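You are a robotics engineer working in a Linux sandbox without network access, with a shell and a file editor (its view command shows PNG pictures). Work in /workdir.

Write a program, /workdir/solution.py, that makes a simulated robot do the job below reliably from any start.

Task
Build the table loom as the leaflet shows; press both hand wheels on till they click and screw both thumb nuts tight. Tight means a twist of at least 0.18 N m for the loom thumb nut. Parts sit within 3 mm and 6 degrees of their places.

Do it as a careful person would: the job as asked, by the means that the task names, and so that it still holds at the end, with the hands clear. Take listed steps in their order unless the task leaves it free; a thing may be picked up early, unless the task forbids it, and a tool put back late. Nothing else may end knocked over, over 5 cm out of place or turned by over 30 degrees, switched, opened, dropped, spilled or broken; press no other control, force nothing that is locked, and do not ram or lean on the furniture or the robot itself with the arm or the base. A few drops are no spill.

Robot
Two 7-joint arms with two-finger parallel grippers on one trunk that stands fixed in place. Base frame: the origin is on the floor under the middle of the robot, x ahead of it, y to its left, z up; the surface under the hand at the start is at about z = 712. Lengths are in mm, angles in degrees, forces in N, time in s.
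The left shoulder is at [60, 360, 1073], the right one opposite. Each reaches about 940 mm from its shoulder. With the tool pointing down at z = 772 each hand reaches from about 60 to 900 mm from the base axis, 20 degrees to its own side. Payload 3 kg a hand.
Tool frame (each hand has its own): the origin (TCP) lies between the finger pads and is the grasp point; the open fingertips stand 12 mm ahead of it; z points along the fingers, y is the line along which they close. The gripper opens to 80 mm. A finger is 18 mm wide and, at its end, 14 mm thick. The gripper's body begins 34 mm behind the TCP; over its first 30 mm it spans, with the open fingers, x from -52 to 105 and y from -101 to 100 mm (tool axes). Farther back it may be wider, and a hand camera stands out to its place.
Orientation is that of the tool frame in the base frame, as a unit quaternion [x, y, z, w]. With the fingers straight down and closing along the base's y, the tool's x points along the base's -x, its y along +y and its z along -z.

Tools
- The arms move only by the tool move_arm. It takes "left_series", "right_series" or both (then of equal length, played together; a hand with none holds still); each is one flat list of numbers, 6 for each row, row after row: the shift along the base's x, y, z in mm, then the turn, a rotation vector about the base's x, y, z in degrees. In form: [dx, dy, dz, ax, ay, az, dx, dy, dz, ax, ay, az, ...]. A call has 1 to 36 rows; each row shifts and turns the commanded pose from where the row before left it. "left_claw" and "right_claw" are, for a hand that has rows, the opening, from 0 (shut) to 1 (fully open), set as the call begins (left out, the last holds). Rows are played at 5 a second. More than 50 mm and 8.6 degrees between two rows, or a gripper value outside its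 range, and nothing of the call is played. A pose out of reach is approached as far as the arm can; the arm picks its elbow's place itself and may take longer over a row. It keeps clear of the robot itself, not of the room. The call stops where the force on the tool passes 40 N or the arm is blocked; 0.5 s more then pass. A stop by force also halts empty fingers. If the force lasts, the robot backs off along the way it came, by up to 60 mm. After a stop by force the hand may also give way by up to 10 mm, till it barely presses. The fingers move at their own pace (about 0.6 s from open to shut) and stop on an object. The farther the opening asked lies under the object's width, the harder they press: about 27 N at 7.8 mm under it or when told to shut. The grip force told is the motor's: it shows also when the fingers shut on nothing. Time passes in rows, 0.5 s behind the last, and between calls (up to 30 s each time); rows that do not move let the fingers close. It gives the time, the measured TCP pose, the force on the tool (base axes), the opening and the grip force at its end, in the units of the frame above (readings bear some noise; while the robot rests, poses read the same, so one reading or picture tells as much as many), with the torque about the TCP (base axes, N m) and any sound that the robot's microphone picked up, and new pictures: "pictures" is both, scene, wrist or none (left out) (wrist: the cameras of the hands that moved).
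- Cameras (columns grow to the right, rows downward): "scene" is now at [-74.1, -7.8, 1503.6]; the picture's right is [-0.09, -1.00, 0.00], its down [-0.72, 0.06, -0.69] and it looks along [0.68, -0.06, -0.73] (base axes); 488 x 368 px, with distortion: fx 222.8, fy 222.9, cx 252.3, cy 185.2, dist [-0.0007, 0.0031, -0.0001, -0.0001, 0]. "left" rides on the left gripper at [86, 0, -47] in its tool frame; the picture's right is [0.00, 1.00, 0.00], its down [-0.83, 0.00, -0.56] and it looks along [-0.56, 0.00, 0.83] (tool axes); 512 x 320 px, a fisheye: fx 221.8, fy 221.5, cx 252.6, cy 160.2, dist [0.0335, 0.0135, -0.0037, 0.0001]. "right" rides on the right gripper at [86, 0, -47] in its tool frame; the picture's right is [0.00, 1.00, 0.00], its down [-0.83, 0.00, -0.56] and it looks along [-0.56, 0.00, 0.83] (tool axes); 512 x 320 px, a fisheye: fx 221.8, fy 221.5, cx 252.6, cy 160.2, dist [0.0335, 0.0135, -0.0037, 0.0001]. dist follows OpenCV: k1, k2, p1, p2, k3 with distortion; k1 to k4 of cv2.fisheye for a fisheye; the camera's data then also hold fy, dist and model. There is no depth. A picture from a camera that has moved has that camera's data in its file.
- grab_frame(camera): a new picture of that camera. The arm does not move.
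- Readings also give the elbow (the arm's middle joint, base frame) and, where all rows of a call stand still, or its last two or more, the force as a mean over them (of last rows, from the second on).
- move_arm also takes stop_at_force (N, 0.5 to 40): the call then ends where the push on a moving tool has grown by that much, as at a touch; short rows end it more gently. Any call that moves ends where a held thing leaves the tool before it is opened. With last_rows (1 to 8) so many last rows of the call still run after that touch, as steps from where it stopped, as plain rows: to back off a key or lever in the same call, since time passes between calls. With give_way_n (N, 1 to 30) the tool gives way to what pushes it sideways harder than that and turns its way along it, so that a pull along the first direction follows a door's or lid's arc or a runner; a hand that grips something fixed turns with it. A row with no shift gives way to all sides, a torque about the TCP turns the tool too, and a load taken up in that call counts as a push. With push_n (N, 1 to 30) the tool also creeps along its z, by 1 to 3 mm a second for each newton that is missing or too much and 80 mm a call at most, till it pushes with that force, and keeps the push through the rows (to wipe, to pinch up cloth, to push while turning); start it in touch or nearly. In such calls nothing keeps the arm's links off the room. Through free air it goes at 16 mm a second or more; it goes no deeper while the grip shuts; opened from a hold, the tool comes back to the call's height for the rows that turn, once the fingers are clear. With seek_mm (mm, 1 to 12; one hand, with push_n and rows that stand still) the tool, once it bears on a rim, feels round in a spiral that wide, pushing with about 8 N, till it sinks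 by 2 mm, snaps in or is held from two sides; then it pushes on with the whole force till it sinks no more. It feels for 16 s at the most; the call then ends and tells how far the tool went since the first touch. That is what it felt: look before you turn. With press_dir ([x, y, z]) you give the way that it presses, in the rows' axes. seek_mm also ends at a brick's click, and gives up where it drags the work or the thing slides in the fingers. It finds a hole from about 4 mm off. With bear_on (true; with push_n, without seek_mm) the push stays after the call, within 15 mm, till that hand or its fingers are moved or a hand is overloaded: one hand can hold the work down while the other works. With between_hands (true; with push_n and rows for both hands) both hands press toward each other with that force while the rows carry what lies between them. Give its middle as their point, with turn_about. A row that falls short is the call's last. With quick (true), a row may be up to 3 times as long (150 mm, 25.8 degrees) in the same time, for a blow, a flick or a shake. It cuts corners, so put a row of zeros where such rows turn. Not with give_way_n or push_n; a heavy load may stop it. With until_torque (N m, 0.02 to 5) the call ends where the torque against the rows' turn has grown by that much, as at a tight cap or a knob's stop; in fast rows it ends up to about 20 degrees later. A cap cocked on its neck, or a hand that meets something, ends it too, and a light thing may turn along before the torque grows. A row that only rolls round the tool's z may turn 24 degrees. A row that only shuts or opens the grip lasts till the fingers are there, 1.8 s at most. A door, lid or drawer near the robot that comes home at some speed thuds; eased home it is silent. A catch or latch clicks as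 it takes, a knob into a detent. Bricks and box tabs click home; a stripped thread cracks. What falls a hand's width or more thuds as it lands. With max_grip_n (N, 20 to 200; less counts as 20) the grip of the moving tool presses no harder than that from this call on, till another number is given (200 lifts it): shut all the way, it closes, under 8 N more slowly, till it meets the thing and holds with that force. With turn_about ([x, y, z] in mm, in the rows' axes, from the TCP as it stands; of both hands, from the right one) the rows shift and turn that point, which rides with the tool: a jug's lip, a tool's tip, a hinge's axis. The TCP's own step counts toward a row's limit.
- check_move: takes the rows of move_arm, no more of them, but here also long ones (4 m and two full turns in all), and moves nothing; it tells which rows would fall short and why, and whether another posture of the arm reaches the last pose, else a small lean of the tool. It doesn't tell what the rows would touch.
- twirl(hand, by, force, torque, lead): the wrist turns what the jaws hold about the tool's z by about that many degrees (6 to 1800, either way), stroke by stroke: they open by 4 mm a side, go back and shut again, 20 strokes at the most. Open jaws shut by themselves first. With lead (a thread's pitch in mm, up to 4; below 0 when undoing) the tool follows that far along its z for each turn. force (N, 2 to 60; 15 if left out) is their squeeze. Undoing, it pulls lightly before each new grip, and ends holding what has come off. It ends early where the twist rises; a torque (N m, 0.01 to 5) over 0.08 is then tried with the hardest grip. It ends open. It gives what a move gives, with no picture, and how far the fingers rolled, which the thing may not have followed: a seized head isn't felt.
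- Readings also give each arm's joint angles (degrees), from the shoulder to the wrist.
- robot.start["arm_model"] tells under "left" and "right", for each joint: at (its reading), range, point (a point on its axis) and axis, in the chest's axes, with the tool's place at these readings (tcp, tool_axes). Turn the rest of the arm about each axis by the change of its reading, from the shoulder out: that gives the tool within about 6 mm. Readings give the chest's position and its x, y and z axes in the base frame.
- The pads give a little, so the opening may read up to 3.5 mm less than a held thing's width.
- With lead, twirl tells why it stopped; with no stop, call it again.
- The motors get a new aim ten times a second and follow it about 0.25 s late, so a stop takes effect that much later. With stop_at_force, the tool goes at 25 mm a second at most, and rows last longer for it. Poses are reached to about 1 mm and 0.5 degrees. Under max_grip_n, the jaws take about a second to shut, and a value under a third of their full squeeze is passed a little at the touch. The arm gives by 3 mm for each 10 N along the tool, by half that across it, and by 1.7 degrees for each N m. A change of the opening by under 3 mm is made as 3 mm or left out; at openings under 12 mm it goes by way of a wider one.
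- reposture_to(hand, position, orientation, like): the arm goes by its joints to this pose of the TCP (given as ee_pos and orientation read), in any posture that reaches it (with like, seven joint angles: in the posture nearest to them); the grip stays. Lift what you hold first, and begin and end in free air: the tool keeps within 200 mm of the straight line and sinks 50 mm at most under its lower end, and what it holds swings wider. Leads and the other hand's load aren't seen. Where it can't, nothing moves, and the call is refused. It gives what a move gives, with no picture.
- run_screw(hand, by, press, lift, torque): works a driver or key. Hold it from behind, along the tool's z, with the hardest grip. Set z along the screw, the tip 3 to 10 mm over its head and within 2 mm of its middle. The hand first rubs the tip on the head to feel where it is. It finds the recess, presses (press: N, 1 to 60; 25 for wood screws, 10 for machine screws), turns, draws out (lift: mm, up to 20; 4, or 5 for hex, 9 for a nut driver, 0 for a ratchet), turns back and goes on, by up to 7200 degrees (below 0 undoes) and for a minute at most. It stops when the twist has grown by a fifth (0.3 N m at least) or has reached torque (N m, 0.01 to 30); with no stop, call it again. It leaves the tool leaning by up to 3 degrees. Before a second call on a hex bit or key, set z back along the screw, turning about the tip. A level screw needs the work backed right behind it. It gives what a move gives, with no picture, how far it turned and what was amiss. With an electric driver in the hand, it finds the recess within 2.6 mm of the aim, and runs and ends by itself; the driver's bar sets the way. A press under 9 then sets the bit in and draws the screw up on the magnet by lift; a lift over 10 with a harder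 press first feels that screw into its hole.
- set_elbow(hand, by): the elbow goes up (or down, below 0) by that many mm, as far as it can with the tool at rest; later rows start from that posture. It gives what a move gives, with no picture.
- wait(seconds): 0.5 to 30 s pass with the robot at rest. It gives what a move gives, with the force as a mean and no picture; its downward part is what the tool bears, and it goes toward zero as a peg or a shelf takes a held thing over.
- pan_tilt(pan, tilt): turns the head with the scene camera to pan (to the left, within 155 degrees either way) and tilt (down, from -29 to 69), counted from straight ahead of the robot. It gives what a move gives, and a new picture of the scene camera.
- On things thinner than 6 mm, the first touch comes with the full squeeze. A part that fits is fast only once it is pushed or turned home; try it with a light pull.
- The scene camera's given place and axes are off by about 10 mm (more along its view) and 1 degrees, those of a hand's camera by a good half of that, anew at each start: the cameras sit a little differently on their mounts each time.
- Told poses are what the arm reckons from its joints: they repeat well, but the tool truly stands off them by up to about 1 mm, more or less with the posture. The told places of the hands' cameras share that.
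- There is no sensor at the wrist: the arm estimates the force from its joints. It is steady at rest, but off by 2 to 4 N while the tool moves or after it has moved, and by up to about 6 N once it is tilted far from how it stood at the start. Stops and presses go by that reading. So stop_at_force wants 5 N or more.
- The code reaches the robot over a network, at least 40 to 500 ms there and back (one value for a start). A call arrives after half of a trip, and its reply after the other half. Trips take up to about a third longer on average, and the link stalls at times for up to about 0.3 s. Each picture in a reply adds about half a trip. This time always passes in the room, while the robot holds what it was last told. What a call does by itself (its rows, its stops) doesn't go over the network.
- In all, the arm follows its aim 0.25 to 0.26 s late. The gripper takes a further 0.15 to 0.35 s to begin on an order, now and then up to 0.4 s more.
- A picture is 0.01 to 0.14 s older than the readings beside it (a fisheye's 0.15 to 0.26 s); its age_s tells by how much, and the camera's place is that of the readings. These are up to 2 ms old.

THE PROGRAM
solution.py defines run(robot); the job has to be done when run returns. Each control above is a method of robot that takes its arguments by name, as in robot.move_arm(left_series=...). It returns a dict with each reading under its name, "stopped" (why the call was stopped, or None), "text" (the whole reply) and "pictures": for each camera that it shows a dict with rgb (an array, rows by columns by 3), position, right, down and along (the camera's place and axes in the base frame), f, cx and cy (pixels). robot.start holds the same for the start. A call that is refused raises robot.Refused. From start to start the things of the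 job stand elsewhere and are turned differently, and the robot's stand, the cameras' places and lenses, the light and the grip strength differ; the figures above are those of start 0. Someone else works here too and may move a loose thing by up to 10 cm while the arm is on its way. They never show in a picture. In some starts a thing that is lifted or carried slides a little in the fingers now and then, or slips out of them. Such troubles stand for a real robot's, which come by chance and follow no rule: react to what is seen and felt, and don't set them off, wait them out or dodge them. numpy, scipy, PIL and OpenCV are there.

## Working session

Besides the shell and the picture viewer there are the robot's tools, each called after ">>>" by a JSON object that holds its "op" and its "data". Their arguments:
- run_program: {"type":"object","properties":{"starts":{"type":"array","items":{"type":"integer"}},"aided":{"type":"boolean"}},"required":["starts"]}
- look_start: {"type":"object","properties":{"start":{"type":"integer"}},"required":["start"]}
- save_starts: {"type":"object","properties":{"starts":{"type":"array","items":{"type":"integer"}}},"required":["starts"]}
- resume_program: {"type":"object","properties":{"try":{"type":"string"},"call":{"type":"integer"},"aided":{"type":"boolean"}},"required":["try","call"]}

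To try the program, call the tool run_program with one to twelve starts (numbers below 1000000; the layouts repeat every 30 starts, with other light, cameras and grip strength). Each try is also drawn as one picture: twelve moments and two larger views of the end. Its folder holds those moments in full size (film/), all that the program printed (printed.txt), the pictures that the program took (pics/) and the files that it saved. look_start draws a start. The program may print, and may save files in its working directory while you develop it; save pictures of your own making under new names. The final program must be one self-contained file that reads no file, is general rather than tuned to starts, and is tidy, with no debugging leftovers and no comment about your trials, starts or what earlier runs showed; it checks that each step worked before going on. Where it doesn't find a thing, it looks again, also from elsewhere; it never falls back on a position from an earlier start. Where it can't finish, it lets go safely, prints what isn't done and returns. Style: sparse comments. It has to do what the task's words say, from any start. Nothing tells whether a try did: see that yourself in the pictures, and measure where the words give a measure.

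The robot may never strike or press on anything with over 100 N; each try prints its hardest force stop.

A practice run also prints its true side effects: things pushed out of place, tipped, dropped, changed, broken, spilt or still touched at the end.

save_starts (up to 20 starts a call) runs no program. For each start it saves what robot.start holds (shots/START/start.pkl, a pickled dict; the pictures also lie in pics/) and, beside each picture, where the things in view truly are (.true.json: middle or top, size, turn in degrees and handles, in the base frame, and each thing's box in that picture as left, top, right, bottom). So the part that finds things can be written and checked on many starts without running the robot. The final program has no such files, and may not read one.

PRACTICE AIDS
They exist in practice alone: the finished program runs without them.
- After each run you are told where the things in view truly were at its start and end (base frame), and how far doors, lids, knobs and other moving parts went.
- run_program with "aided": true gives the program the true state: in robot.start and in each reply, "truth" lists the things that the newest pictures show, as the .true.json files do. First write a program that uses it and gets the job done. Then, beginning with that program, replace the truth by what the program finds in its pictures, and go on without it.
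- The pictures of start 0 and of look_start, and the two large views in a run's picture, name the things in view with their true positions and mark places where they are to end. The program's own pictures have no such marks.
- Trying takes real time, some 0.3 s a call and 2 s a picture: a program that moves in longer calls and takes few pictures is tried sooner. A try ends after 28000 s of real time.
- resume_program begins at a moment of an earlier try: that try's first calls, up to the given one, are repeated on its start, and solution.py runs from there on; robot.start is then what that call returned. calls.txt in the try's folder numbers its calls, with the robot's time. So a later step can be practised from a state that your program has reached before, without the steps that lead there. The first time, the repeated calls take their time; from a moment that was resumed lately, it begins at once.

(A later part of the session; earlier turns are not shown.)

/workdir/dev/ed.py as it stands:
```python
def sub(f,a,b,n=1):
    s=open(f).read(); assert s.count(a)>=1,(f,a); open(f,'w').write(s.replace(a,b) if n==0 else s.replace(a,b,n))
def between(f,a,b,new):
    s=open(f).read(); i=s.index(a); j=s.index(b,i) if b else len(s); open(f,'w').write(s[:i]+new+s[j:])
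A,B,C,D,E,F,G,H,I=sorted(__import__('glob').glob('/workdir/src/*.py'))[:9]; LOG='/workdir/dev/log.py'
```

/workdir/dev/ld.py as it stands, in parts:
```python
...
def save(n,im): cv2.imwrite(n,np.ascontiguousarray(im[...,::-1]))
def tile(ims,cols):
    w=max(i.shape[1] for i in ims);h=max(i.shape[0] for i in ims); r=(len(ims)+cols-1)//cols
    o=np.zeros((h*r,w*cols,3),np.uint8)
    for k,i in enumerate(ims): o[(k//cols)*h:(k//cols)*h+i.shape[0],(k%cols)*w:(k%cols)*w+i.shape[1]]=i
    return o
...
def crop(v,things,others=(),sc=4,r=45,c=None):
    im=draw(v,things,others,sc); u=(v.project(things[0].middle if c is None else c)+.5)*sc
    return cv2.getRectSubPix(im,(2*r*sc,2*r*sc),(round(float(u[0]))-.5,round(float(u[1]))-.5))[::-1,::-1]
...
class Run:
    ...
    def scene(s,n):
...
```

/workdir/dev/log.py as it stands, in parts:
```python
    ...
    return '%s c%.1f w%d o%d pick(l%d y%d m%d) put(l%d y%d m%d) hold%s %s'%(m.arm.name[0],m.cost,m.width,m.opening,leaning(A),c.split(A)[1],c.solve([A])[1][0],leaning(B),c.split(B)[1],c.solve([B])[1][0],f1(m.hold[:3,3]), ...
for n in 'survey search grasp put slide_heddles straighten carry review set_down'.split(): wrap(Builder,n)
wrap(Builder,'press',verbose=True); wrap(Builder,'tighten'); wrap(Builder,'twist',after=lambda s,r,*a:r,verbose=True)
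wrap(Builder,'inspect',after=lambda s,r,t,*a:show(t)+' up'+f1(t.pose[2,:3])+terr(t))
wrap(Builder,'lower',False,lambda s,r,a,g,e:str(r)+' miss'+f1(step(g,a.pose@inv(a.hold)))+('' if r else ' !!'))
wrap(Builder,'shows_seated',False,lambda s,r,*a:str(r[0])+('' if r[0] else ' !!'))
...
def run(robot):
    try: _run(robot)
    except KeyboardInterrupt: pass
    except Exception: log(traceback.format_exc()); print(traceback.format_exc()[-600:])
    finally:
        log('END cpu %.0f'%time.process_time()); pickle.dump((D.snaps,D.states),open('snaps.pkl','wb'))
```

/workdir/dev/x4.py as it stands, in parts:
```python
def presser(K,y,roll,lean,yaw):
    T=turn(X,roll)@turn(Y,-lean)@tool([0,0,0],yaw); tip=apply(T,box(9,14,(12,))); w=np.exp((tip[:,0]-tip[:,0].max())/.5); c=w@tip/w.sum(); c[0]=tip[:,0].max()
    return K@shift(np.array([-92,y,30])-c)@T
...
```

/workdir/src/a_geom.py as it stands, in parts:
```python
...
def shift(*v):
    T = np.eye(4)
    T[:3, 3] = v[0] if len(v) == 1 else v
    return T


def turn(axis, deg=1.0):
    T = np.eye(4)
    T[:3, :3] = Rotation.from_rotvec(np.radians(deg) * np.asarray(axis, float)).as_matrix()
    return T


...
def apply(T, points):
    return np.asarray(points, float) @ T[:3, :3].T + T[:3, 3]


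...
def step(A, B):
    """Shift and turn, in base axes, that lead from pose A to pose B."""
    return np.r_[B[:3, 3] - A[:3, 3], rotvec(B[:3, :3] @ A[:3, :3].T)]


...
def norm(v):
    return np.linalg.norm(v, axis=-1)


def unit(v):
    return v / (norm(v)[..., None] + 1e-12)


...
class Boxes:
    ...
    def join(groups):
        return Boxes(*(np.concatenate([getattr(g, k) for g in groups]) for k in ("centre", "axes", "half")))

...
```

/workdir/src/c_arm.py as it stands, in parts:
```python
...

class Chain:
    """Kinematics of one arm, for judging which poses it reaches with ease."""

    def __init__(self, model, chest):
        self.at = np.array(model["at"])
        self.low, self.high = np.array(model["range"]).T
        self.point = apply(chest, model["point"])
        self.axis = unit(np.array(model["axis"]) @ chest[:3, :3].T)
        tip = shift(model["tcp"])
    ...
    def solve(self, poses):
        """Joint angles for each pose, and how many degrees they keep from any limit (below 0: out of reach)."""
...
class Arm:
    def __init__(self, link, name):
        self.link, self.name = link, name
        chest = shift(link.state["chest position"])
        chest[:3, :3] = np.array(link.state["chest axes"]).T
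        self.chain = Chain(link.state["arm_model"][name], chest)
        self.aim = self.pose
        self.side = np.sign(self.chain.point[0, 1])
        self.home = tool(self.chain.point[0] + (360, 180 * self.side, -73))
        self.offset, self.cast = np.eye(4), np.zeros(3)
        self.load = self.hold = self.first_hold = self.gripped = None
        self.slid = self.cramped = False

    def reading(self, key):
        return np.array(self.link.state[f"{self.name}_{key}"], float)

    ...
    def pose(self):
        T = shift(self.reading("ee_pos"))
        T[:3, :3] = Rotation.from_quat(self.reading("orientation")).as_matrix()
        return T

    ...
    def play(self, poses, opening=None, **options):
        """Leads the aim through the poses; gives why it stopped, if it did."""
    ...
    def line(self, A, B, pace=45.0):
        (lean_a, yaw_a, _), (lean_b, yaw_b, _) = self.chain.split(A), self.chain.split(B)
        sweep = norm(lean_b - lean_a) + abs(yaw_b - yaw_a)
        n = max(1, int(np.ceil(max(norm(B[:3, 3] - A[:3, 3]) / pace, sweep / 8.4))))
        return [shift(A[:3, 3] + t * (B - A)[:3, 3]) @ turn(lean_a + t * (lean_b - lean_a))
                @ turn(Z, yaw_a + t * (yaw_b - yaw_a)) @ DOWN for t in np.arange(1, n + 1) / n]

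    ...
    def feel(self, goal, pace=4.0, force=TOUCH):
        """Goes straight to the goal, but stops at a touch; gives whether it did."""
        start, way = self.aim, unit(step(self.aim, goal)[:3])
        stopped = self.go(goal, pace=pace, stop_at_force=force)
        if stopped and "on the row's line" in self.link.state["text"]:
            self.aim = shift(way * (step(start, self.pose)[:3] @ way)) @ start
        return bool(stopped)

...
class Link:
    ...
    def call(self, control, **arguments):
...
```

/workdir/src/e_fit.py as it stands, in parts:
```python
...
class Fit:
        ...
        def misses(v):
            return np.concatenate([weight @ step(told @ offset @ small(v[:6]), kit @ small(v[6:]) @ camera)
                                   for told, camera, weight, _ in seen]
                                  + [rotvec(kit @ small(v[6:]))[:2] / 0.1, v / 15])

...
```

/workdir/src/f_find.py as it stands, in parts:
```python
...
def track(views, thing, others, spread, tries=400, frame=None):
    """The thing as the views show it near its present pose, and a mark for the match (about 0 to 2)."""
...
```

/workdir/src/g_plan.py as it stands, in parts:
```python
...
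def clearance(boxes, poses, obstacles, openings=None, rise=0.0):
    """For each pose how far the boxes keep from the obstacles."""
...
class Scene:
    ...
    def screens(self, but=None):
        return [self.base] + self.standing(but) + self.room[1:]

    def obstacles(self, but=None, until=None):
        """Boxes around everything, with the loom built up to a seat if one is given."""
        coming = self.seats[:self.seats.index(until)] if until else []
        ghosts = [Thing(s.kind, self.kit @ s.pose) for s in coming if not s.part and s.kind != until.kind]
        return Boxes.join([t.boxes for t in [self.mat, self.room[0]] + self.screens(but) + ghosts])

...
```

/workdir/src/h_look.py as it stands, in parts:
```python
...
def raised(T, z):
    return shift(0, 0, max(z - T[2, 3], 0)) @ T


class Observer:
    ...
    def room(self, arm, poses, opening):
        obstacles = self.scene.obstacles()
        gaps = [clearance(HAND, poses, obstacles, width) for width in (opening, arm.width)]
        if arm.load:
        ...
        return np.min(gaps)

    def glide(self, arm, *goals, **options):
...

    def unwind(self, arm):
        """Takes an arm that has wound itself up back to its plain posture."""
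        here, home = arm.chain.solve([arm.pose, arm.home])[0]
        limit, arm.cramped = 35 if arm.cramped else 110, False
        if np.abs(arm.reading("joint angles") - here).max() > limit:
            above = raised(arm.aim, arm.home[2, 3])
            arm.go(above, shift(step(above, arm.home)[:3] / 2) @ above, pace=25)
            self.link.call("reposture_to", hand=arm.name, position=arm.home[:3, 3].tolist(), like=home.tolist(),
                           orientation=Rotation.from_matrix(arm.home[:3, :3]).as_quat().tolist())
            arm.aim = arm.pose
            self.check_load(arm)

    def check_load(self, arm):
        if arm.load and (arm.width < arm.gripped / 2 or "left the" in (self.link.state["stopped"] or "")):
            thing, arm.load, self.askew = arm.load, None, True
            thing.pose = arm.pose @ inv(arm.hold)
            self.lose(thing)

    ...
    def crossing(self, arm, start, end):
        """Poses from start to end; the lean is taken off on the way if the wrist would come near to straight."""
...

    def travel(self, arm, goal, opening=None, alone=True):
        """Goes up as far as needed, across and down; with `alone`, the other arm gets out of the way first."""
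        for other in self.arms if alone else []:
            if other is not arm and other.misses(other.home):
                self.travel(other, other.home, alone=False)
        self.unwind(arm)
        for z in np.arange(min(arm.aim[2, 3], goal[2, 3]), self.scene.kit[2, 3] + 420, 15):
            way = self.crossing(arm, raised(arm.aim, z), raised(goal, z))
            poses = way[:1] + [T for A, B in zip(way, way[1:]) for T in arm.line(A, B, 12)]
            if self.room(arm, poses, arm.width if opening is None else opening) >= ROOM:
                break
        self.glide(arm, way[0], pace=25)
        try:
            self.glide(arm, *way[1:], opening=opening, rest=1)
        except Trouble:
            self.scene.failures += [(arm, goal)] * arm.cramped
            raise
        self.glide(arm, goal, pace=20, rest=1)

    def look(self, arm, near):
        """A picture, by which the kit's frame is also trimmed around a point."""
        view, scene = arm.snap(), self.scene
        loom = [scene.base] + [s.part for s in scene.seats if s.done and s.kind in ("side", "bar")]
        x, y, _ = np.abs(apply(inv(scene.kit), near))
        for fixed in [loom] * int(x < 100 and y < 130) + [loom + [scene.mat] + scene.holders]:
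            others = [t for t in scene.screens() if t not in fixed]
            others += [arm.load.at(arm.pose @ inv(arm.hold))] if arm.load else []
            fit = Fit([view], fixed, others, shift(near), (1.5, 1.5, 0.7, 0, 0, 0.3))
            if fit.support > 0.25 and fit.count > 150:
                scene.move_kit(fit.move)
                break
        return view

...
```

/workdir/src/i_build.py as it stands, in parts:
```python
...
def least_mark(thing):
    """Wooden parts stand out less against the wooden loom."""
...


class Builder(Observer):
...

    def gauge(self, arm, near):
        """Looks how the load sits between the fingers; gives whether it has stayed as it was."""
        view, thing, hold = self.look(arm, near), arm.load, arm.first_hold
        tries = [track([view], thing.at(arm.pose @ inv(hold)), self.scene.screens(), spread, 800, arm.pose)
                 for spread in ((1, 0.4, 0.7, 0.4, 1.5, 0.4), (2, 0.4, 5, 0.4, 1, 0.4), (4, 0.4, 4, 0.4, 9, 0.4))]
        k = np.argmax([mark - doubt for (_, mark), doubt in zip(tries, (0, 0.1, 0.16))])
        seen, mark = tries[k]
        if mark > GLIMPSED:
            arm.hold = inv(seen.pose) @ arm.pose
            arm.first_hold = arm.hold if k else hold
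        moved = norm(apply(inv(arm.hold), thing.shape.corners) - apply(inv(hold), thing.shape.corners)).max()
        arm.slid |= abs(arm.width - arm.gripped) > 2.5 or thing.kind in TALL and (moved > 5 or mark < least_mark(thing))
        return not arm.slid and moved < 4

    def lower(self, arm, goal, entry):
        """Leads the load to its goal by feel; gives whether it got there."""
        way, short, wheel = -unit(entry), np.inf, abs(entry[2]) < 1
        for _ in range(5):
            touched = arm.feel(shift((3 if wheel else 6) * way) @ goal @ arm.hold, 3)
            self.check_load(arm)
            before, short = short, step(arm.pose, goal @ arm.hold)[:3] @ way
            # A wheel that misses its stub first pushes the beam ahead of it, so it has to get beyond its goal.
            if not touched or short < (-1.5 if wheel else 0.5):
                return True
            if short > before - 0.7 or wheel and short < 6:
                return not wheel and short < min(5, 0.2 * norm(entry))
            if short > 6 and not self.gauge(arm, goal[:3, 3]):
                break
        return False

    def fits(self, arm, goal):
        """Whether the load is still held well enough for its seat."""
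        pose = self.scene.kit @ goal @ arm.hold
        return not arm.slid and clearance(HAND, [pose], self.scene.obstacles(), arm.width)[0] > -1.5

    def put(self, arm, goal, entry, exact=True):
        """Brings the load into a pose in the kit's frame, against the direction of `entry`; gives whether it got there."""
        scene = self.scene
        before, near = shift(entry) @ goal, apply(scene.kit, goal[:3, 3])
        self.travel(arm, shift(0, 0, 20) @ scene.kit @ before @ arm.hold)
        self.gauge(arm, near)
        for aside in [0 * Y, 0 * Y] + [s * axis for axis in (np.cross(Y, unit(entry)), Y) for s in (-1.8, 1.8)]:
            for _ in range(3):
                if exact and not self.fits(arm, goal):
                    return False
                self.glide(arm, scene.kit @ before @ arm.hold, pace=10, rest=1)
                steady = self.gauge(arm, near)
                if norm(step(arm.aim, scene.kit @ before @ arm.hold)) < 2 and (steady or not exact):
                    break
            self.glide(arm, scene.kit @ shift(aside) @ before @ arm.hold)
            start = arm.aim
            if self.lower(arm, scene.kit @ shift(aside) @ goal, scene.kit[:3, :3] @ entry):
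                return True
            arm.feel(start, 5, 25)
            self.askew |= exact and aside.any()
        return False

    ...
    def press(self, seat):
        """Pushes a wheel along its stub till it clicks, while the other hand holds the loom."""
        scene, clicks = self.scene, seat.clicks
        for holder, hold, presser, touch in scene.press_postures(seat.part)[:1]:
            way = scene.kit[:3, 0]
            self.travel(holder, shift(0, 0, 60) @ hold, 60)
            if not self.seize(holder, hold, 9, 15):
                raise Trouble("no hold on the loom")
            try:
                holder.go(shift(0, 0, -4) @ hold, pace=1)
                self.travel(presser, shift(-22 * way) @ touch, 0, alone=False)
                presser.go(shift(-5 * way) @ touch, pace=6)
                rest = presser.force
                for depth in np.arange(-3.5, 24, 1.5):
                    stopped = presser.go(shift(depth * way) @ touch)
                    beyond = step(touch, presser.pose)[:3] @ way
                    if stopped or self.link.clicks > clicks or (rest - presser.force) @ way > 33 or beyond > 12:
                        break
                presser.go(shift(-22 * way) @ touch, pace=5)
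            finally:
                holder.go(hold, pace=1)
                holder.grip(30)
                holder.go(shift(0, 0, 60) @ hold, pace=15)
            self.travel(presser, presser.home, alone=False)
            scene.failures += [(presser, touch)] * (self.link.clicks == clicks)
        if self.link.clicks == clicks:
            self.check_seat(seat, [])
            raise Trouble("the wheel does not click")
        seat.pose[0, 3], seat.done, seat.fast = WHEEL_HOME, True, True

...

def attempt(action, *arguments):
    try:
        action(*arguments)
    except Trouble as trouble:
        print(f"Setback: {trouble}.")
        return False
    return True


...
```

```bash
cd /workdir; cat dev/t20.py; echo ------; cat dev/t19.py; echo ------; cat dev/ld.py; cat mk.py
```

```text
exec(open('/workdir/dev/ld.py').read())
# first gauge of each carry: hypotheses against the truth
out=[]
for d in sys.argv[2:]:
    R=Run(d); prev=False
    for n in sorted(R.S):
        x=R.S[n]; st=x['state']; o,c,l,h,P,w=st['arms'][x['arm']=='right']
        first=l is not None and not prev; prev=l is not None
        if not first: continue
        sc=R.scene(n); v=R.view(n); th=sc.arm.load
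        T=[t for t in x['truth'] if {'wheel':'hand wheel'}.get(th.kind,th.kind) in t['name']]
        t=min(T,key=lambda t:norm(t['centre']-th.middle)) if T else None
        row=[]
        for spread in ((1, 0.4, 0.7, 0.4, 1.5, 0.4), (2, 0.4, 5, 0.4, 1, 0.4), (4, 0.4, 4, 0.4, 9, 0.4)):
            f=Fit([v],[th],sc.screens(),P,spread,800); s=th.at(f.move@th.pose)
            row.append((f.support+f.score,f.outline,f.step,(s.middle-t['centre'])@P[:3,:3] if t else np.zeros(3)))
        out.append((d,n,th.kind,row))
pickle.dump(out,open(sys.argv[1],'wb'))
------
import sys,pickle,glob,numpy as np
exec(open('/workdir/dev/ld.py').read())
for d in sys.argv[1:]:
    S=pickle.load(open(f'/workdir/runs/{d}/snaps.pkl','rb'))[0]
    out=[];prev=None;cnt=0
    for x in S:
        st=x['state']; k=0 if x['arm']=='left' else 1
        o,c,l,h,P,w=st['arms'][k]
        if l is None: prev=None; continue
        kind=st['parts'][l][0]; mid=apply(P@inv(h),SHAPES[kind].middle)
        T=[t for t in x['truth'] if {'wheel':'hand wheel'}.get(kind,kind) in t['name']]
        if not T: continue
        t=min(T,key=lambda t:norm(t['centre']-mid))
        if norm(t['centre']-mid)>50: continue
        tm=apply(inv(P),t['centre'])
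        ref=apply(inv(h),SHAPES[kind].middle) if prev is None else prev
        cnt+=prev is None
        if norm(tm-ref)>2.5: out.append('%d %s%s %s'%(x['n'],kind,'*' if prev is None else '',np.round(tm-ref,1)))
        prev=tm
    print(d,cnt,' | '.join(out))
------
import os,glob,pickle,time,sys; os.chdir('/workdir')
for f in sorted(glob.glob('src/*.py'))+['dev/am.py']: exec(compile(open(f).read(),f,'exec'))
np.set_printoptions(precision=2,suppress=True,linewidth=170)
def save(n,im): cv2.imwrite(n,np.ascontiguousarray(im[...,::-1]))
def tile(ims,cols):
    w=max(i.shape[1] for i in ims);h=max(i.shape[0] for i in ims); r=(len(ims)+cols-1)//cols
    o=np.zeros((h*r,w*cols,3),np.uint8)
    for k,i in enumerate(ims): o[(k//cols)*h:(k//cols)*h+i.shape[0],(k%cols)*w:(k%cols)*w+i.shape[1]]=i
    return o
def spose(s):
    st=s['state']; n=s['cam']; T=shift(st[n+'_ee_pos']); T[:3,:3]=Rotation.from_quat(st[n+'_orientation']).as_matrix(); return T
def mkview(s,offset=np.eye(4),cast=np.zeros(3)): return View(s,offset,cast,fingers(spose(s),s['state'][s['cam']+'_width']))
def draw(v,things,others=(),sc=2,gamma=.75,most=4000):
    im=cv2.resize((255*(v.image/255.)**gamma).astype(np.uint8),None,fx=sc,fy=sc,interpolation=cv2.INTER_CUBIC)
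    if things:
        e=Edges(v,things,others,most)
        for u,r in zip((e.pixel+.5)*sc,e.rim):
            if sc>2: cv2.circle(im,(int(u[0]),int(u[1])),1,(0,255,0) if r else (255,0,255),-1)
            else: im[int(u[1]),int(u[0])]=(0,255,0) if r else (255,0,255)
    return im
def crop(v,things,others=(),sc=4,r=45,c=None):
    im=draw(v,things,others,sc); u=(v.project(things[0].middle if c is None else c)+.5)*sc
    return cv2.getRectSubPix(im,(2*r*sc,2*r*sc),(round(float(u[0]))-.5,round(float(u[1]))-.5))[::-1,::-1]
I=np.eye(4)
def kitthings(K): return [t.at(K@t.pose) for t in [Thing('mat',I,MAT),Thing('base',I,BASE)]+[Thing('holder',I,h) for h in HOLDERS]+[Thing(k,T) for k,T in NESTS]]
def survey14(n):
    d=f'runs/014_start{n}'; cal=pickle.load(open('dev/cal14.pkl','rb')); S=pickle.load(open(d+'/shots.pkl','rb')); V=[]
    for h in('left','right'):
        v=[mkview(s,cal[d,h][0]) for s in S if s['cam']==h]; c=colour_cast(v)
        for x in v: x.cast=c
        V+=v
    tr=list({(t['name'],tuple(t['centre'])):t for s in S[1:] for t in s['truth']}.values())
    return V,stepped(cal[d,'left'][1],step(cal[d,'left'][1],cal[d,'right'][1])/2),tr
N14=(0,1,2,3,4,5,9,13,15,18,20,25)
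class FakeRobot:
    def __init__(s,n): s.start=pickle.load(open(f'shots/{n}/start.pkl','rb'))
def mkarms(n=0):
    L=Link(FakeRobot(n)); return [Arm(L,'left'),Arm(L,'right')]
def desc(m,th,sc):
    if not m: return 'NONE'
    A=th.pose@m.reach; B=sc.kit@m.goal@m.hold; c=m.arm.chain
    return '%s c%.1f w%d o%d pick(l%d y%d m%d) put(l%d y%d m%d) hold%s %s'%(m.arm.name[0],m.cost,m.width,m.opening,leaning(A),c.split(A)[1],c.solve([A])[1][0],leaning(B),c.split(B)[1],c.solve([B])[1][0],m.hold[:3,3].round(),m.seat or ('stage',m.goal[:3,3].round().tolist(),round(angle(m.goal[:3,2],Z))))
import json
class Run:
    def __init__(s,d):
        s.d='runs/'+d; s.S={x['n']:x for x in pickle.load(open(s.d+'/snaps.pkl','rb'))[0]}; s.start=int(d.split('start')[1])
        P=sorted(glob.glob(s.d+'/pics/*.png'),key=lambda f:int(os.path.basename(f).split('_')[0])); P=[p for p in P if 'scene' not in p and not os.path.basename(p).startswith('000')]
        s.P=dict(zip(sorted(s.S),P[len(P)-len(s.S):]))
    def view(s,n):
        x=s.S[n]; p=json.load(open(s.P[n][:-3]+'json')); p['rgb']=cv2.imread(s.P[n])[...,::-1]
        o,c,l,h,T,w=x['state']['arms'][x['arm']=='right']; v=View(p,o,c,fingers(T,w)); v.n=n; v.tool=T; v.width=w; v.arm=x['arm']; return v
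    def scene(s,n):
        S=s.S[n]['state']; sc=Scene(S['kit'],mkarms(s.start%30)); sc.parts=[]
        for k,p,su,h in S['parts']: t=Thing(k,p); t.sure=su; t.handled=h; sc.parts.append(t)
        sc.room=[Thing(k,p,Shape(pc,500 if k=='table' else 50)) for k,p,pc in S['room']]
        for x,(i,d,p) in zip(sc.seats,S['seats']): x.part=None if i is None else sc.parts[i]; x.done=d; x.pose=p
        for a,(o,c,l,h,T,w) in zip(sc.arms,S['arms']):
            a.offset=o; a.cast=c; a.load=None if l is None else sc.parts[l]; a.hold=h; a.aim=T
            if a.load: a.load.pose=T@inv(h)
        sc.arm=sc.arms[s.S[n]['arm']=='right']; return sc
def truekit(n): return shift(715,-110-{4:100,13:100,21:100,23:50}.get(n%30,0),732)
def survey20(d):
    R=Run(d); N=sorted(R.S); n1=N[16]; S=R.S[n1]['state']; V=[]
    for n in N[:16]:
        x=R.S[n]; p=json.load(open(R.P[n][:-3]+'json')); p['rgb']=cv2.imread(R.P[n])[...,::-1]
        k=x['arm']=='right'; o,c=S['arms'][k][:2]; T,w=x['state']['arms'][k][4:]; v=View(p,o,c,fingers(T,w)); v.n=n; V.append(v)
    return V,S['kit'],R
# python3 mk.py [final] [stop=word] [resume=run:call] [extra=file]
import sys,glob,pickle,base64
a=dict((x+'=').split('=')[:2] for x in sys.argv[1:])
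s='\n'.join(open(f).read() for f in sorted(glob.glob('/workdir/src/*.py')))
if 'final' not in a:
    R=None
    if 'resume' in a:
        d,n=a['resume'].split(':'); st=pickle.load(open(f'/workdir/runs/{d}/snaps.pkl','rb'))[1]
        R=base64.b64encode(pickle.dumps((int(n),st[int(n)]))).decode()
    s+='\nSTOP=%r\nRESUME=%r\n'%(a.get('stop'),R)+open('/workdir/dev/am.py').read()+open('/workdir/dev/log.py').read()
    if 'extra' in a: s+=open(a['extra']).read()
open('/workdir/solution.py','w').write(s); compile(s,'s','exec')
```

```bash
cd /workdir; grep -n "^def \|^class \|    def " src/a_geom.py src/d_view.py | cut -c1-150; sed -n '/^class Thing/,$p' src/a_geom.py; grep -n "spiral\|wiggle" solution.py | head; tail -40 solution.py
```

```text
src/a_geom.py:17:def shift(*v):
src/a_geom.py:23:def turn(axis, deg=1.0):
src/a_geom.py:29:def inv(T):
src/a_geom.py:36:def apply(T, points):
src/a_geom.py:40:def small(v):
src/a_geom.py:45:def rotvec(R):
src/a_geom.py:49:def step(A, B):
src/a_geom.py:54:def stepped(A, v):
src/a_geom.py:60:def norm(v):
src/a_geom.py:64:def unit(v):
src/a_geom.py:68:def angle(a, b):
src/a_geom.py:72:def heading(v):
src/a_geom.py:76:def swing(a, b):
src/a_geom.py:84:def tool(position, yaw=0.0, lean=0.0):
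src/a_geom.py:89:def span(r):
src/a_geom.py:93:def box(x, y, z):
src/a_geom.py:97:def lathe(axis, *rings, at=(0, 0, 0), n=24):
src/a_geom.py:104:def mirrored(pieces, axis):
src/a_geom.py:108:class Boxes:
src/a_geom.py:111:    def __init__(self, centre, axes, half):
src/a_geom.py:115:    def around(pieces):
src/a_geom.py:128:    def join(groups):
src/a_geom.py:131:    def at(self, T):
src/a_geom.py:134:    def gaps(self, other, limit=30.0, rise=0.0):
src/a_geom.py:155:class Shape:
src/a_geom.py:158:    def __init__(self, pieces, pitch=2.0, marks=()):
src/a_geom.py:186:    def sample(a, b, n1, n2, pitch):
src/a_geom.py:190:    def contains(self, points, but=None):
src/a_geom.py:197:    def hides(self, eye, points, grow=-0.15):
src/a_geom.py:212:class Thing:
src/a_geom.py:213:    def __init__(self, kind, pose, shape=None):
src/a_geom.py:218:    def middle(self):
src/a_geom.py:222:    def boxes(self):
src/a_geom.py:225:    def at(self, pose):
src/a_geom.py:228:    def hides(self, eye, points, grow):
src/d_view.py:24:class View:
src/d_view.py:27:    def __init__(self, picture, offset=np.eye(4), cast=np.zeros(3), fingers=()):
src/d_view.py:38:    def eye(self):
src/d_view.py:41:    def project(self, points):
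src/d_view.py:48:    def frames(self, pixels, rim=3):
src/d_view.py:52:    def mask(self, *colours):
src/d_view.py:62:    def depths(self, things):
src/d_view.py:73:    def sees(self, points, things):
src/d_view.py:83:def sample(image, pixels, how=cv2.INTER_LINEAR):
src/d_view.py:87:def tints(image):
src/d_view.py:93:def colour_cast(views):
src/d_view.py:99:def lattice(xs, ys, z):
src/d_view.py:103:def find_mat(views, table_z):
src/d_view.py:131:def facing(target, yaw, tilt, distance):
class Thing:
    def __init__(self, kind, pose, shape=None):
        self.kind, self.pose, self.shape = kind, pose, shape or SHAPES[kind]
        self.sure, self.handled, self.setbacks, self.origin = True, 0, 0, pose

    @property
    def middle(self):
        return apply(self.pose, self.shape.middle)

    @property
    def boxes(self):
        return self.shape.boxes.at(self.pose)

    def at(self, pose):
        return Thing(self.kind, pose, self.shape)

    def hides(self, eye, points, grow):
        back = inv(self.pose)
        return self.shape.hides(apply(back, eye), apply(back, points), grow)

import numpy as np
def run(robot):
    def show(tag,r): print(tag,r['right_ee_pos'],r['right_wrist_force'],(r['stopped'] or '')[:30],[l for l in r['text'].split('\n') if not l.startswith(('time','left','right','chest','head','truth','stop'))])
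    def T():
        r=robot.grab_frame(camera='right'); print([(np.array(t['centre'])-[715,-110,732]).tolist()+[t['yaw'],t['tilt']] for t in r['truth'] if 'side' in t['name']])
    show('0',robot.start); T()
    a=np.arange(1,25)*np.pi/4; r=np.minimum(a/8,1)*2.5
    P=np.c_[r*np.cos(a),r*np.sin(a),np.full(24,-2.5),0*a,0*a,0.5*np.sin(a*1.5)]
    P=np.vstack([np.zeros(6),P,[0,0,-2.5,0,0,0]]); D=np.diff(P,axis=0)
    for k in range(0,25,8): show('j',robot.move_arm(right_series=D[k:k+8].ravel().tolist()))
    show('f',robot.move_arm(right_series=[0,0,-3,0,0,0]*4,stop_at_force=8)); T()
```

```bash
cd /workdir; for d in runs/021_start*; do echo $d $(grep -c wound $d/log.txt); grep wound $d/log.txt | head -4 | sed 's/\.0//g' | cut -c1-130; done
```

```text
runs/021_start30 0
runs/021_start31 17
 109  202.1   wound right False [-34, 66, 50, 90, -59, 55, -143] [6, 48, 0, 93, 0, 39, -173]
 120  217.3   wound right False [-5, 70, 52, 70, -55, 65, -129] [28, 55, 0, 74, 0, 51, -152]
 143  254.6   wound left False [-50, 47, 45, 127, -44, 14, -34] [-25, 34, 29, 130, 21, 10, -83]
 171  306.8   wound left False [-26, 48, 40, 112, -50, 39, -133] [15, 37, -0, 116, -0, 27, -165]
runs/021_start32 28
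  36   76.4  wound right False [17, 50, 21, 100, -54, 20, -132] [44, 46, -5, 104, -3, 10, -166]
  49  118.2    wound left False [2, 45, 27, 108, -81, 45, -75] [58, 46, -33, 113, -25, 17, -103]
  60  132.9  wound left False [-1, 64, 39, 70, -59, 46, -127] [29, 55, -6, 73, -6, 33, -150]
  72  166.5   wound left False [-18, 60, 51, 85, -43, 68, -137] [19, 44, 2, 88, 3, 58, -161]
runs/021_start33 5
 142  319   wound right False [-115, -71, 135, 54, 40, 60, 30] [45, 62, -4, 56, -4, 55, 46]
 196  417.8   wound left False [-35, 34, 48, 138, -53, 29, -63] [19, 21, 2, 142, 3, 18, -102]
 202  430   wound left False [-25, 33, 36, 136, -50, 24, -21] [18, 25, 0, 140, 0, 15, -57]
 312  620.6  wound left False [2, 48, 28, 111, -65, 13, 54] [30, 41, 5, 117, 2, 1, 4]
runs/021_start39 18
 118  255.1   wound right False [-46, 31, 26, 140, 123, 43, -178] [-94, 81, 56, 150, -7, -26, -95]
 165  337   wound right False [-30, 61, 44, 90, -52, 51, -146] [6, 48, -0, 94, -0, 38, -174]
 176  352.2   wound right False [-2, 67, 46, 71, -49, 62, -131] [28, 55, 0, 74, 0, 51, -152]
 199  391.6   wound left False [-39, 46, 46, 116, -50, 41, -82] [6, 33, 1, 119, 2, 28, -115]
runs/021_start40 23
 112  217.8   wound right False [-15, 65, 50, 73, -40, 57, -57] [13, 52, 6, 75, 8, 51, -79]
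 128  248.1   wound right False [-8, 59, 58, 84, -37, 48, -40] [25, 41, 12, 85, 16, 43, -67]
 187  336.1   wound right False [13, 50, 33, 104, -56, 17, 23] [41, 42, 7, 109, 4, 8, -19]
 228  401.3    wound left False [25, 46, 13, 101, -73, 33, -70] [65, 50, -30, 107, -19, 13, -100]
runs/021_start41 46
  98  219.4   wound right False [-114, -72, 134, 54, 42, 61, 30] [45, 62, -4, 56, -4, 55, 46]
 114  260.3  wound left False [-57, 46, 65, 125, -36, 30, -46] [-8, 20, 19, 126, 33, 29, -94]
 126  278.1  wound left False [-19, 51, 62, 99, -49, 62, -91] [30, 30, 1, 102, 2, 49, -120]
 150  328.4  wound left False [-148, 36, 122, 149, -36, 58, 1] [-27, -20, -0, 151, 0, 48, -27]
runs/021_start46 8
 255  452.8   wound left False [-45, 48, 45, 122, -42, 16, -33] [-19, 35, 26, 124, 20, 12, -78]
 317  568.3    wound left False [-83, -88, 117, 70, 27, 52, 88] [81, 70, -34, 71, -17, 50, 108]
 459  809.4   wound right False [16, 30, 0, 128, -62, 16, -74] [49, 34, -28, 133, -17, 5, -107]
 473  835.4   wound right False [14, 30, 3, 128, -64, 17, -73] [49, 33, -28, 133, -17, 5, -107]
```

```bash
cd /workdir; cp -r src src_021; python3 - <<'EOF'
exec(open('dev/ed.py').read())
sub(C,"(360, 180 * self.side, -73)","(510, 270 * self.side, -90)")
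between(H,"    def unwind(self, arm):","    def check_load",'''    def unwind(self, arm):
        """Takes an arm that has wound itself up back to its plain posture."""
        here, home = arm.chain.solve([arm.pose, arm.home])[0]
        limit, arm.cramped = 35 if arm.cramped else np.inf if arm.load else 110, False
        if np.abs(arm.reading("joint angles") - here).max() > limit:
            above = raised(arm.aim, arm.home[2, 3])
            for goal in above, shift(step(above, arm.home)[:3] / 2) @ above:
                arm.go(goal, pace=25)
                self.check_load(arm)
            self.link.call("reposture_to", hand=arm.name, position=arm.home[:3, 3].tolist(), like=home.tolist(),
                           orientation=Rotation.from_matrix(arm.home[:3, :3]).as_quat().tolist())
            arm.aim = arm.pose
            self.check_load(arm)

''')
between(H,"    def travel(self","    def look(self",'''    def make_way(self, arm):
        """Sends the other arm home; if its way is blocked, this one goes first."""
        for other in [a for a in self.arms if a is not arm and a.misses(a.home)]:
            if not attempt(self.travel, other, other.home, None, False):
                self.travel(arm, arm.home, alone=False)
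                self.travel(other, other.home, alone=False)

    def travel(self, arm, goal, opening=None, alone=True):
        """Goes up as far as needed, across and down; with `alone`, the other arm gets out of the way first."""
        if alone:
            self.make_way(arm)
        alone = not any(other.misses(other.home) for other in self.arms if other is not arm)
        if alone or arm.cramped:
            self.unwind(arm)
        for z in np.arange(min(arm.aim[2, 3], goal[2, 3]), self.scene.kit[2, 3] + 420, 15):
            way = [raised(arm.aim, z), raised(goal, z)]
            way = self.crossing(arm, *way) if alone else way
            poses = way[:1] + [T for A, B in zip(way, way[1:]) for T in arm.line(A, B, 12)]
            if self.room(arm, poses, arm.width if opening is None else opening) >= ROOM:
                break
        self.glide(arm, way[0], pace=25)
        try:
            self.glide(arm, *way[1:], opening=opening, rest=1)
        except Trouble:
            self.scene.failures += [(arm, goal)] * arm.cramped
            raise
        self.glide(arm, goal, pace=20, rest=1)

''')
# attempt moves next to Trouble
s=open(I).read(); i=s.index("def attempt("); j=s.index("def run(robot)"); att=s[i:j]; open(I,'w').write(s[:i]+s[j:])
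sub(C,'class Chain:',att+'class Chain:')
between(I,"    def gauge(self","    def fits(self",'''    def gauge(self, arm, near):
        """Looks how the load sits between the fingers; gives whether it has stayed as it was."""
        view, thing, hold = self.look(arm, near), arm.load, arm.first_hold
        down = arm.pose @ turn(Y, np.degrees(np.arctan2(-arm.pose[2, 0], -arm.pose[2, 2])))
        # It has stayed put, sunk under its weight, or been pushed about; the wilder guess has to fit clearly better.
        tries = [track([view], thing.at(arm.pose @ inv(hold)), self.scene.screens(), spread, 800, down)
                 for spread in ((1, 0.4, 0.7, 0.4, 1.5, 0.4), (1, 0.4, 5, 0.4, 1, 0.4), (4, 0.4, 4, 0.4, 9, 0.4))]
        k = np.argmax([mark * trust for (_, mark), trust in zip(tries, (1, 0.87, 0.72))])
        seen, mark = tries[k]
        if mark > GLIMPSED:
            arm.hold = inv(seen.pose) @ arm.pose
            arm.first_hold = arm.hold if k else hold
        moved = norm(apply(inv(arm.first_hold), thing.shape.corners) - apply(inv(hold), thing.shape.corners)).max()
        arm.slid |= abs(arm.width - arm.gripped) > 2.5 or thing.kind in TALL and (moved > 5 or mark < least_mark(thing))
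        return not arm.slid and moved < 4

    def jiggle(self, arm):
        """Rubs the load round on what it has met, so that it may drop in."""
        turns = np.arange(1, 17) * np.pi / 4
        here = shift(0, 0, -2) @ arm.aim
        arm.play([shift(min(a / 4, 2) * np.array([np.cos(a), np.sin(a), 0])) @ here @ turn(Z, 0.5 * np.sin(1.5 * a))
                  for a in turns] + [here, arm.aim])

    def lower(self, arm, goal, entry, exact):
        """Leads the load to its goal by feel; gives whether it got there."""
        way, short, wheel = -unit(entry), np.inf, abs(entry[2]) < 1
        may_jiggle = exact and arm.load.kind in ("side", "key", "shuttle")
        for _ in range(6):
            touched = arm.feel(shift((3 if wheel else 6) * way) @ goal @ arm.hold, 3)
            self.check_load(arm)
            before, short = short, step(arm.pose, goal @ arm.hold)[:3] @ way
            # A wheel that misses its stub first pushes the beam ahead of it, so it has to get beyond its goal.
            if not touched or short < (-1.5 if wheel else 0.5):
                return True
            if short > before - 0.7 or wheel and short < 6:
                if not (may_jiggle and min(5, 0.2 * norm(entry)) <= short < 12):
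                    return not wheel and short < min(5, 0.2 * norm(entry))
                self.jiggle(arm)
                may_jiggle = False
            elif short > 6 and not self.gauge(arm, goal[:3, 3]):
                break
        return False

''')
sub(I,"scene.kit[:3, :3] @ entry):\n                return True","scene.kit[:3, :3] @ entry, exact):\n                return True")
sub(I,'''            self.travel(presser, presser.home, alone=False)
            scene.failures += [(presser, touch)] * (self.link.clicks == clicks)
''','''            attempt(self.travel, presser, presser.home, None, False)
            scene.failures += [(presser, touch)] * (self.link.clicks == clicks)
''')
sub(LOG,"lambda s,r,a,g,e:","lambda s,r,a,g,e,x:")
sub(LOG,"review set_down'","review set_down jiggle'")
EOF
python3 mk.py; export OMP_NUM_THREADS=1 OPENBLAS_NUM_THREADS=1; python3 dev/t19.py 020_start0 020_start1 020_start10 020_start12 020_start14 020_start17 020_start3 020_start4 021_start31 021_start32 021_start33 021_start39 021_start40 021_start41 021_start46
```

```text
020_start0 6 56 key* [0.8 0.8 2.4] | 150 beam* [1.9 0.6 2.6]
020_start1 6 
020_start10 17 190 key* [-3.1 -0.1  0.3] | 349 key* [-2.2 -0.5  2.3]
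020_start12 20 
020_start14 16 264 key* [-4.4  0.4 -2.8]
020_start17 14 338 rod* [ 0.5 -0.   2.5] | 374 yellow heddle* [1.6 0.3 6.6] | 383 yellow heddle [-22.2  -2.4   0.1] | 389 yellow heddle [-23.1   0.4 -10. ]
020_start3 10 78 key* [-4.8 -0.2  0.5] | 99 shuttle* [ 5.2  0.6 -0.5] | 141 side* [ 1.  -0.5  2.5] | 160 beam* [-0.9 -0.2  2.4] | 177 beam* [-0.8 -0.9  2.3] | 209 key* [ 1.7 -0.1  2. ] | 418 key* [1.3 0.1 3. ]
020_start4 17 120 side* [1.6 0.  2.1] | 426 bar* [-0.6  0.6  2.7]
021_start31 11 49 key* [-1.1 -0.2  2.3] | 211 key* [-0.4 -0.3  2.7] | 247 wheel* [2.3 0.1 2.2]
021_start32 10 261 wheel* [ 2.8 -1.1  0.2]
021_start33 20 98 shuttle* [ 4.8 -0.5 -1.2]
021_start39 11 271 key* [ 0.9 -0.1  3.3]
021_start40 13 57 side* [ 1.2  0.2 -2.8]
021_start41 2 67 key* [-2.   0.6  1.5]
021_start46 13 
```

```bash
cd /workdir; python3 - <<'EOF'
exec(open('dev/ed.py').read())
sub(I,'''        arm.slid |= abs(arm.width - arm.gripped) > 2.5 or thing.kind in TALL and (moved > 5 or mark < least_mark(thing))
''','''        doubtful = k == 2 and thing.kind not in LOOSE or thing.kind in TALL and (moved > 5 or mark < least_mark(thing))
        arm.slid |= abs(arm.width - arm.gripped) > 2.5 or doubtful and thing.handled < 3
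''')
EOF
W=170 ./L 021_start30 0 175 "track\|gauge\|^ *[0-9]* *[0-9.]* *\. " | head -70
```

```text
0 survey
34 identify (v11,v30,v15) key[-116.3 71.3 -0.6] mark 1.45 rival 0.85 up [0 0 1.0]
34 identify (v17,v9,v7) key[-76.4 206.0 -1.1] mark 1.19 rival 0.84 up [0 0 1.0]
34 identify (v11,v17,v15) key[-182.3 140.1 -1.3] mark 1.18 rival 0.95 up [0 0 1.0]
34 identify (v15,v13,v11) key[144.6 124.0 -11.0] mark 1.23 rival 1.18 up [0.7 0 0.7]
34 identify (v22,v24,v34) key[-229.7 -354.7 -11.0] mark 0.48 rival 0.43 up [0 1.0 0]
34 identify (v5,v7,v17) key[-223.9 334.6 -7.1] mark 0.44 rival 0.39 up [0 0 1.0]
34 identify (v22,v24,v34) key[-236.3 -301.9 -7.0] mark 0.47 rival 0.42 up [0 0 1.0]
34 discover -> key[-116.3 71.3 -0.6] key[144.6 124.0 -11.0] key[-76.4 206.0 -1.1] key[-182.3 140.1 -1.3]
34 identify (v22,v24,v20) nut[-197.1 -275.5 -7.3] mark 1.70 rival 1.47 up [0 0 1.0]
34 identify (v22,v20,v26) nut[-85.0 -346.2 -7.4] mark 1.83 rival 1.44 up [0 0 1.0]
34 discover -> nut[-85.0 -346.2 -7.4] nut[-197.1 -275.5 -7.3]
34 identify (v28,v34,v32) shuttle[-216.2 -139.9 -6.9] mark 1.00 rival 0.51 up [-0.1 0.2 1.0]
34 discover -> shuttle[-216.2 -139.9 -6.9]
34 ===== near side
34 inspect key[-116.3 71.3 -0.6]
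38 identify (v36,v38) key[-116.4 72.3 -0.2] mark 1.84 rival 0.97 up [0 0 1.0]
38 inspect -> key[-116.4 72.3 -0.2] up[0 0 1.0]TRUE err[-0.9 0.1 2.4] yaw 64.6/65 tilt 0/0
38 inspect key[144.6 124.0 -11.0]
44 identify (v40,v44) key[138.1 123.8 -7.6] mark 1.15 rival 1.12 up [0 0 1.0]
48 identify (v40,v44,v48) key[138.0 123.2 -7.0] mark 1.13 rival 0.96 up [1.0 0 0]
48 inspect -> key[138.0 123.2 -7.0] up[1.0 0 0]TRUE err[-0.3 0.2 0.2] yaw 159.6/146 tilt 90.0/90
48 slide_heddles key[138.0 123.2 -7.0]
48 carry key[-76.4 206.0 -1.1] (far left key,near left key,far right key,near right key) aside=True
48 inspect key[-76.4 206.0 -1.1]
56 identify (v52,v56) key[-75.3 207.0 -0.6] mark 1.23 rival 0.79 up [0 0 1.0]
56 inspect -> key[-75.3 207.0 -0.6] up[0 0 1.0]TRUE err[-0.9 -0.2 0.9] yaw 102.6/103 tilt 0/0
56 plan -> l c8.2 w26 o48 pick(l31 y-158 m41) put(l29 y-120 m7) hold[0 4.0 12.9] ('stage', [-155.0, -85.0, -1.0], 0)
56 grasp key[-75.3 207.0 -0.6] move
64 set_down left [-155.0 -85.0 -1.0]
64 put left [-155.0 -85.0 -1.0] [0 0 15.0] exact=False
74 lower -> True miss[0.4 -0.1 -0.7 -0.1 0 0.2]
76 plan -> l c1.1 w9 o25 pick(l10 y-180 m20) put(l9 y0 m18) hold[0 0 76.0] blue heddle
76 grasp blue heddle[23.7 223.9 24.9] move
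87 plan -> r c1.8 w9 o25 pick(l0 y0 m7) put(l0 y0 m32) hold[0 0 76.0] yellow heddle
87 grasp yellow heddle[23.7 168.9 25.0] move
99 carry key[138.0 123.2 -7.0] (far left key,near left key,far right key,near right key) aside=True
99 plan -> NONE
99 slide_heddles key[138.0 123.2 -7.0]
99 !! TROUBLE no way to take the key
99 ===== near side
99 inspect key[138.0 123.2 -7.0]
105 identify (v103,v105) key[137.3 123.4 -7.8] mark 1.28 rival 1.11 up [1.0 0 0]
105 inspect -> key[137.3 123.4 -7.8] up[1.0 0 0]TRUE err[-0.5 0.2 0.8] yaw 131.7/146 tilt 90.0/90
105 slide_heddles key[137.3 123.4 -7.8]
105 carry key[137.3 123.4 -7.8] (far left key,near left key,far right key,near right key) aside=True
105 plan -> NONE
105 slide_heddles key[137.3 123.4 -7.8]
105 !! TROUBLE no way to take the key
105 ===== near side
105 inspect key[137.3 123.4 -7.8]
109 identify (v107,v109) key[137.0 123.3 -7.0] mark 1.23 rival 1.06 up [1.0 0 0]
109 inspect -> key[137.0 123.3 -7.0] up[1.0 0 0]TRUE err[-0.6 -0.2 1.7] yaw 36.2/146 tilt 90.0/90
109 slide_heddles key[137.0 123.3 -7.0]
109 carry key[137.0 123.3 -7.0] (far left key,near left key,far right key,near right key) aside=True
109 plan -> NONE
109 slide_heddles key[137.0 123.3 -7.0]
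109 !! TROUBLE no way to take the key
109 ===== near side
109 inspect key[137.0 123.3 -7.0]
113 identify (v111,v113) key[137.4 123.2 -7.0] mark 1.28 rival 1.13 up [1.0 0 0]
113 inspect -> key[137.4 123.2 -7.0] up[1.0 0 0]TRUE err[-0.6 0 1.2] yaw 147.4/146 tilt 90.0/90
113 slide_heddles key[137.4 123.2 -7.0]
113 carry key[137.4 123.2 -7.0] (far left key,near left key,far right key,near right key) aside=True
113 plan -> NONE
113 slide_heddles key[137.4 123.2 -7.0]
113 !! TROUBLE no way to take the key
113 ===== near side
113 inspect key[137.4 123.2 -7.0]
117 identify (v115,v117) key[136.7 123.3 -6.9] mark 1.32 rival 1.17 up [1.0 0 0]
```

```bash
cd /workdir; export OMP_NUM_THREADS=1 OPENBLAS_NUM_THREADS=1; cat > tmp/k.py <<'EOF'
exec(open('/workdir/dev/ld.py').read())
R=Run('021_start30')
for n in (56,107,111,115):
    sc=R.scene(n); th=[t for t in sc.parts if t.kind=='key' and apply(inv(sc.kit),t.middle)[0]>100][0]
    print(n,(inv(sc.kit)@th.pose)[:3].round(2).tolist())
for b in sc.room[1:]: print((inv(sc.kit)@b.pose)[:3].round(2).tolist(), b.shape.corners.min(0),b.shape.corners.max(0))
print([t for t in R.S[105]['truth'] if 'leaf' in t['name'] or 'key' in t['name']])
ims=[]
for n in (103,105,40):
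    v=R.view(n); ims.append(crop(v,[th,sc.room[1]],sc=3,r=70))
save('tmp/a.png',tile(ims,3))
EOF
python3 tmp/k.py
```

```text
56 [[-0.0, 0.19, 0.98, 138.01], [0.0, -0.98, 0.19, 123.22], [1.0, 0.0, 0.0, -7.02]]
107 [[-0.0, 0.18, 0.98, 137.28], [0.0, -0.98, 0.18, 123.36], [1.0, 0.0, 0.0, -7.79]]
111 [[-0.0, 0.17, 0.99, 137.04], [0.0, -0.99, 0.17, 123.35], [1.0, 0.0, 0.0, -6.99]]
115 [[-0.0, 0.18, 0.98, 137.4], [0.0, -0.98, 0.18, 123.17], [1.0, 0.0, 0.0, -6.97]]
[[0.88, -0.06, 0.47, 161.64], [0.05, 1.0, 0.03, 10.28], [-0.47, -0.0, 0.88, -20.14]] [   0.   -208.93    0.  ] [200.  225.6 330. ]
[[0.03, 1.0, 0.0, 12.39], [-1.0, 0.03, 0.0, -425.36], [0.0, -0.0, 1.0, -20.14]] [-10.   -76.93   0.  ] [200.   131.63  56.  ]
[{'name': 'bearing key', 'centre': [560.0, -196.0, 731.0], 'size': [26.0, 18.0, 26.0], 'yaw': 150.0, 'tilt': 0, 'foot_top_z': [718.0, 745.0]}, {'name': 'bearing key', 'centre': [533.0, 31.0, 731.0], 'size': [26.0, 18.0, 26.0], 'yaw': -11.0, 'tilt': 0, 'foot_top_z': [718.0, 744.0]}, {'name': 'bearing key', 'centre': [599.0, -38.0, 731.0], 'size': [26.0, 18.0, 26.0], 'yaw': 65.0, 'tilt': 0, 'foot_top_z': [718.0, 744.0]}, {'name': 'bearing key', 'centre': [852.0, 13.0, 725.0], 'size': [26.0, 18.0, 26.0], 'yaw': 146.0, 'tilt': 90, 'foot_top_z': [712.0, 738.0]}]
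```

View /workdir/tmp/a.png

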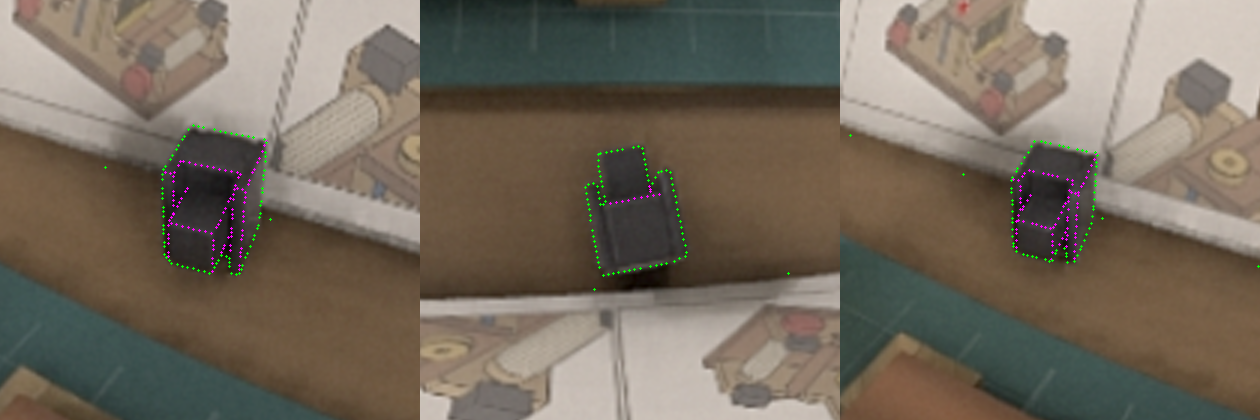

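```bash
cd /workdir; export OMP_NUM_THREADS=1 OPENBLAS_NUM_THREADS=1; cat > tmp/k.py <<'EOF'
exec(open('/workdir/dev/ld.py').read())
R=Run('021_start30')
sc=R.scene(107); th=[t for t in sc.parts if t.kind=='key' and apply(inv(sc.kit),t.middle)[0]>100][0]
ob=sc.obstacles(th); c=apply(th.pose,(0,0,4))
for roll in (0,):
  for name,k in (('L',0),('R',1)):
    print(name,roll,'lean:  ',' '.join('%7d'%l for l in range(10,56,5)))
    for yaw in list(range(-30,51,10))+list(range(150,231,10)):
        s=1 if abs(yaw)<90 else -1
        P=np.array([shift(c)@turn(Z,yaw)@turn(X,roll)@turn(Y,-s*l)@DOWN@shift(0,0,-8) for l in range(10,56,5)])
        g=clearance(HAND,P,ob,np.full(len(P),30.),RISE); q,m=sc.arms[k].chain.solve(P)
        if (np.minimum(g+4,m)>0).any(): print('yaw %4d    '%yaw,' '.join('%3d/%3d'%(a,b) for a,b in zip(g,m)),q[5].round())
EOF
python3 tmp/k.py
```

```text
L 0 lean:        10      15      20      25      30      35      40      45      50      55
yaw  160     -35/ -1 -26/ -1 -17/ -1  -7/ -1   0/  6  -2/ 10 -13/ 11 -24/ 12 -35/ 12 -47/ 10 [  25.   82.   -3.   47.   -1.   15. -173.]
yaw  170     -37/ -1 -28/ -1 -18/ -1  -9/ -1   0/  5  -4/  9 -15/ 11 -25/ 12 -35/ 12 -41/  8 [  29.   83.  -10.   46.   -5.   18. -155.]
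yaw  180     -37/ -1 -27/ -1 -18/ -1  -8/ -1   1/  0  -5/  7  -9/  9 -10/ 11 -16/ 11 -18/  7 [  31.   85.  -15.   42.  -10.   24. -139.]
yaw  190     -37/ -1 -28/ -1 -18/ -1  -8/ -1   1/ -1   0/  0  -9/  6 -15/  8 -19/  9 -23/  8 [  31.   91.  -17.   28.  -13.   35. -126.]
R 0 lean:        10      15      20      25      30      35      40      45      50      55
```

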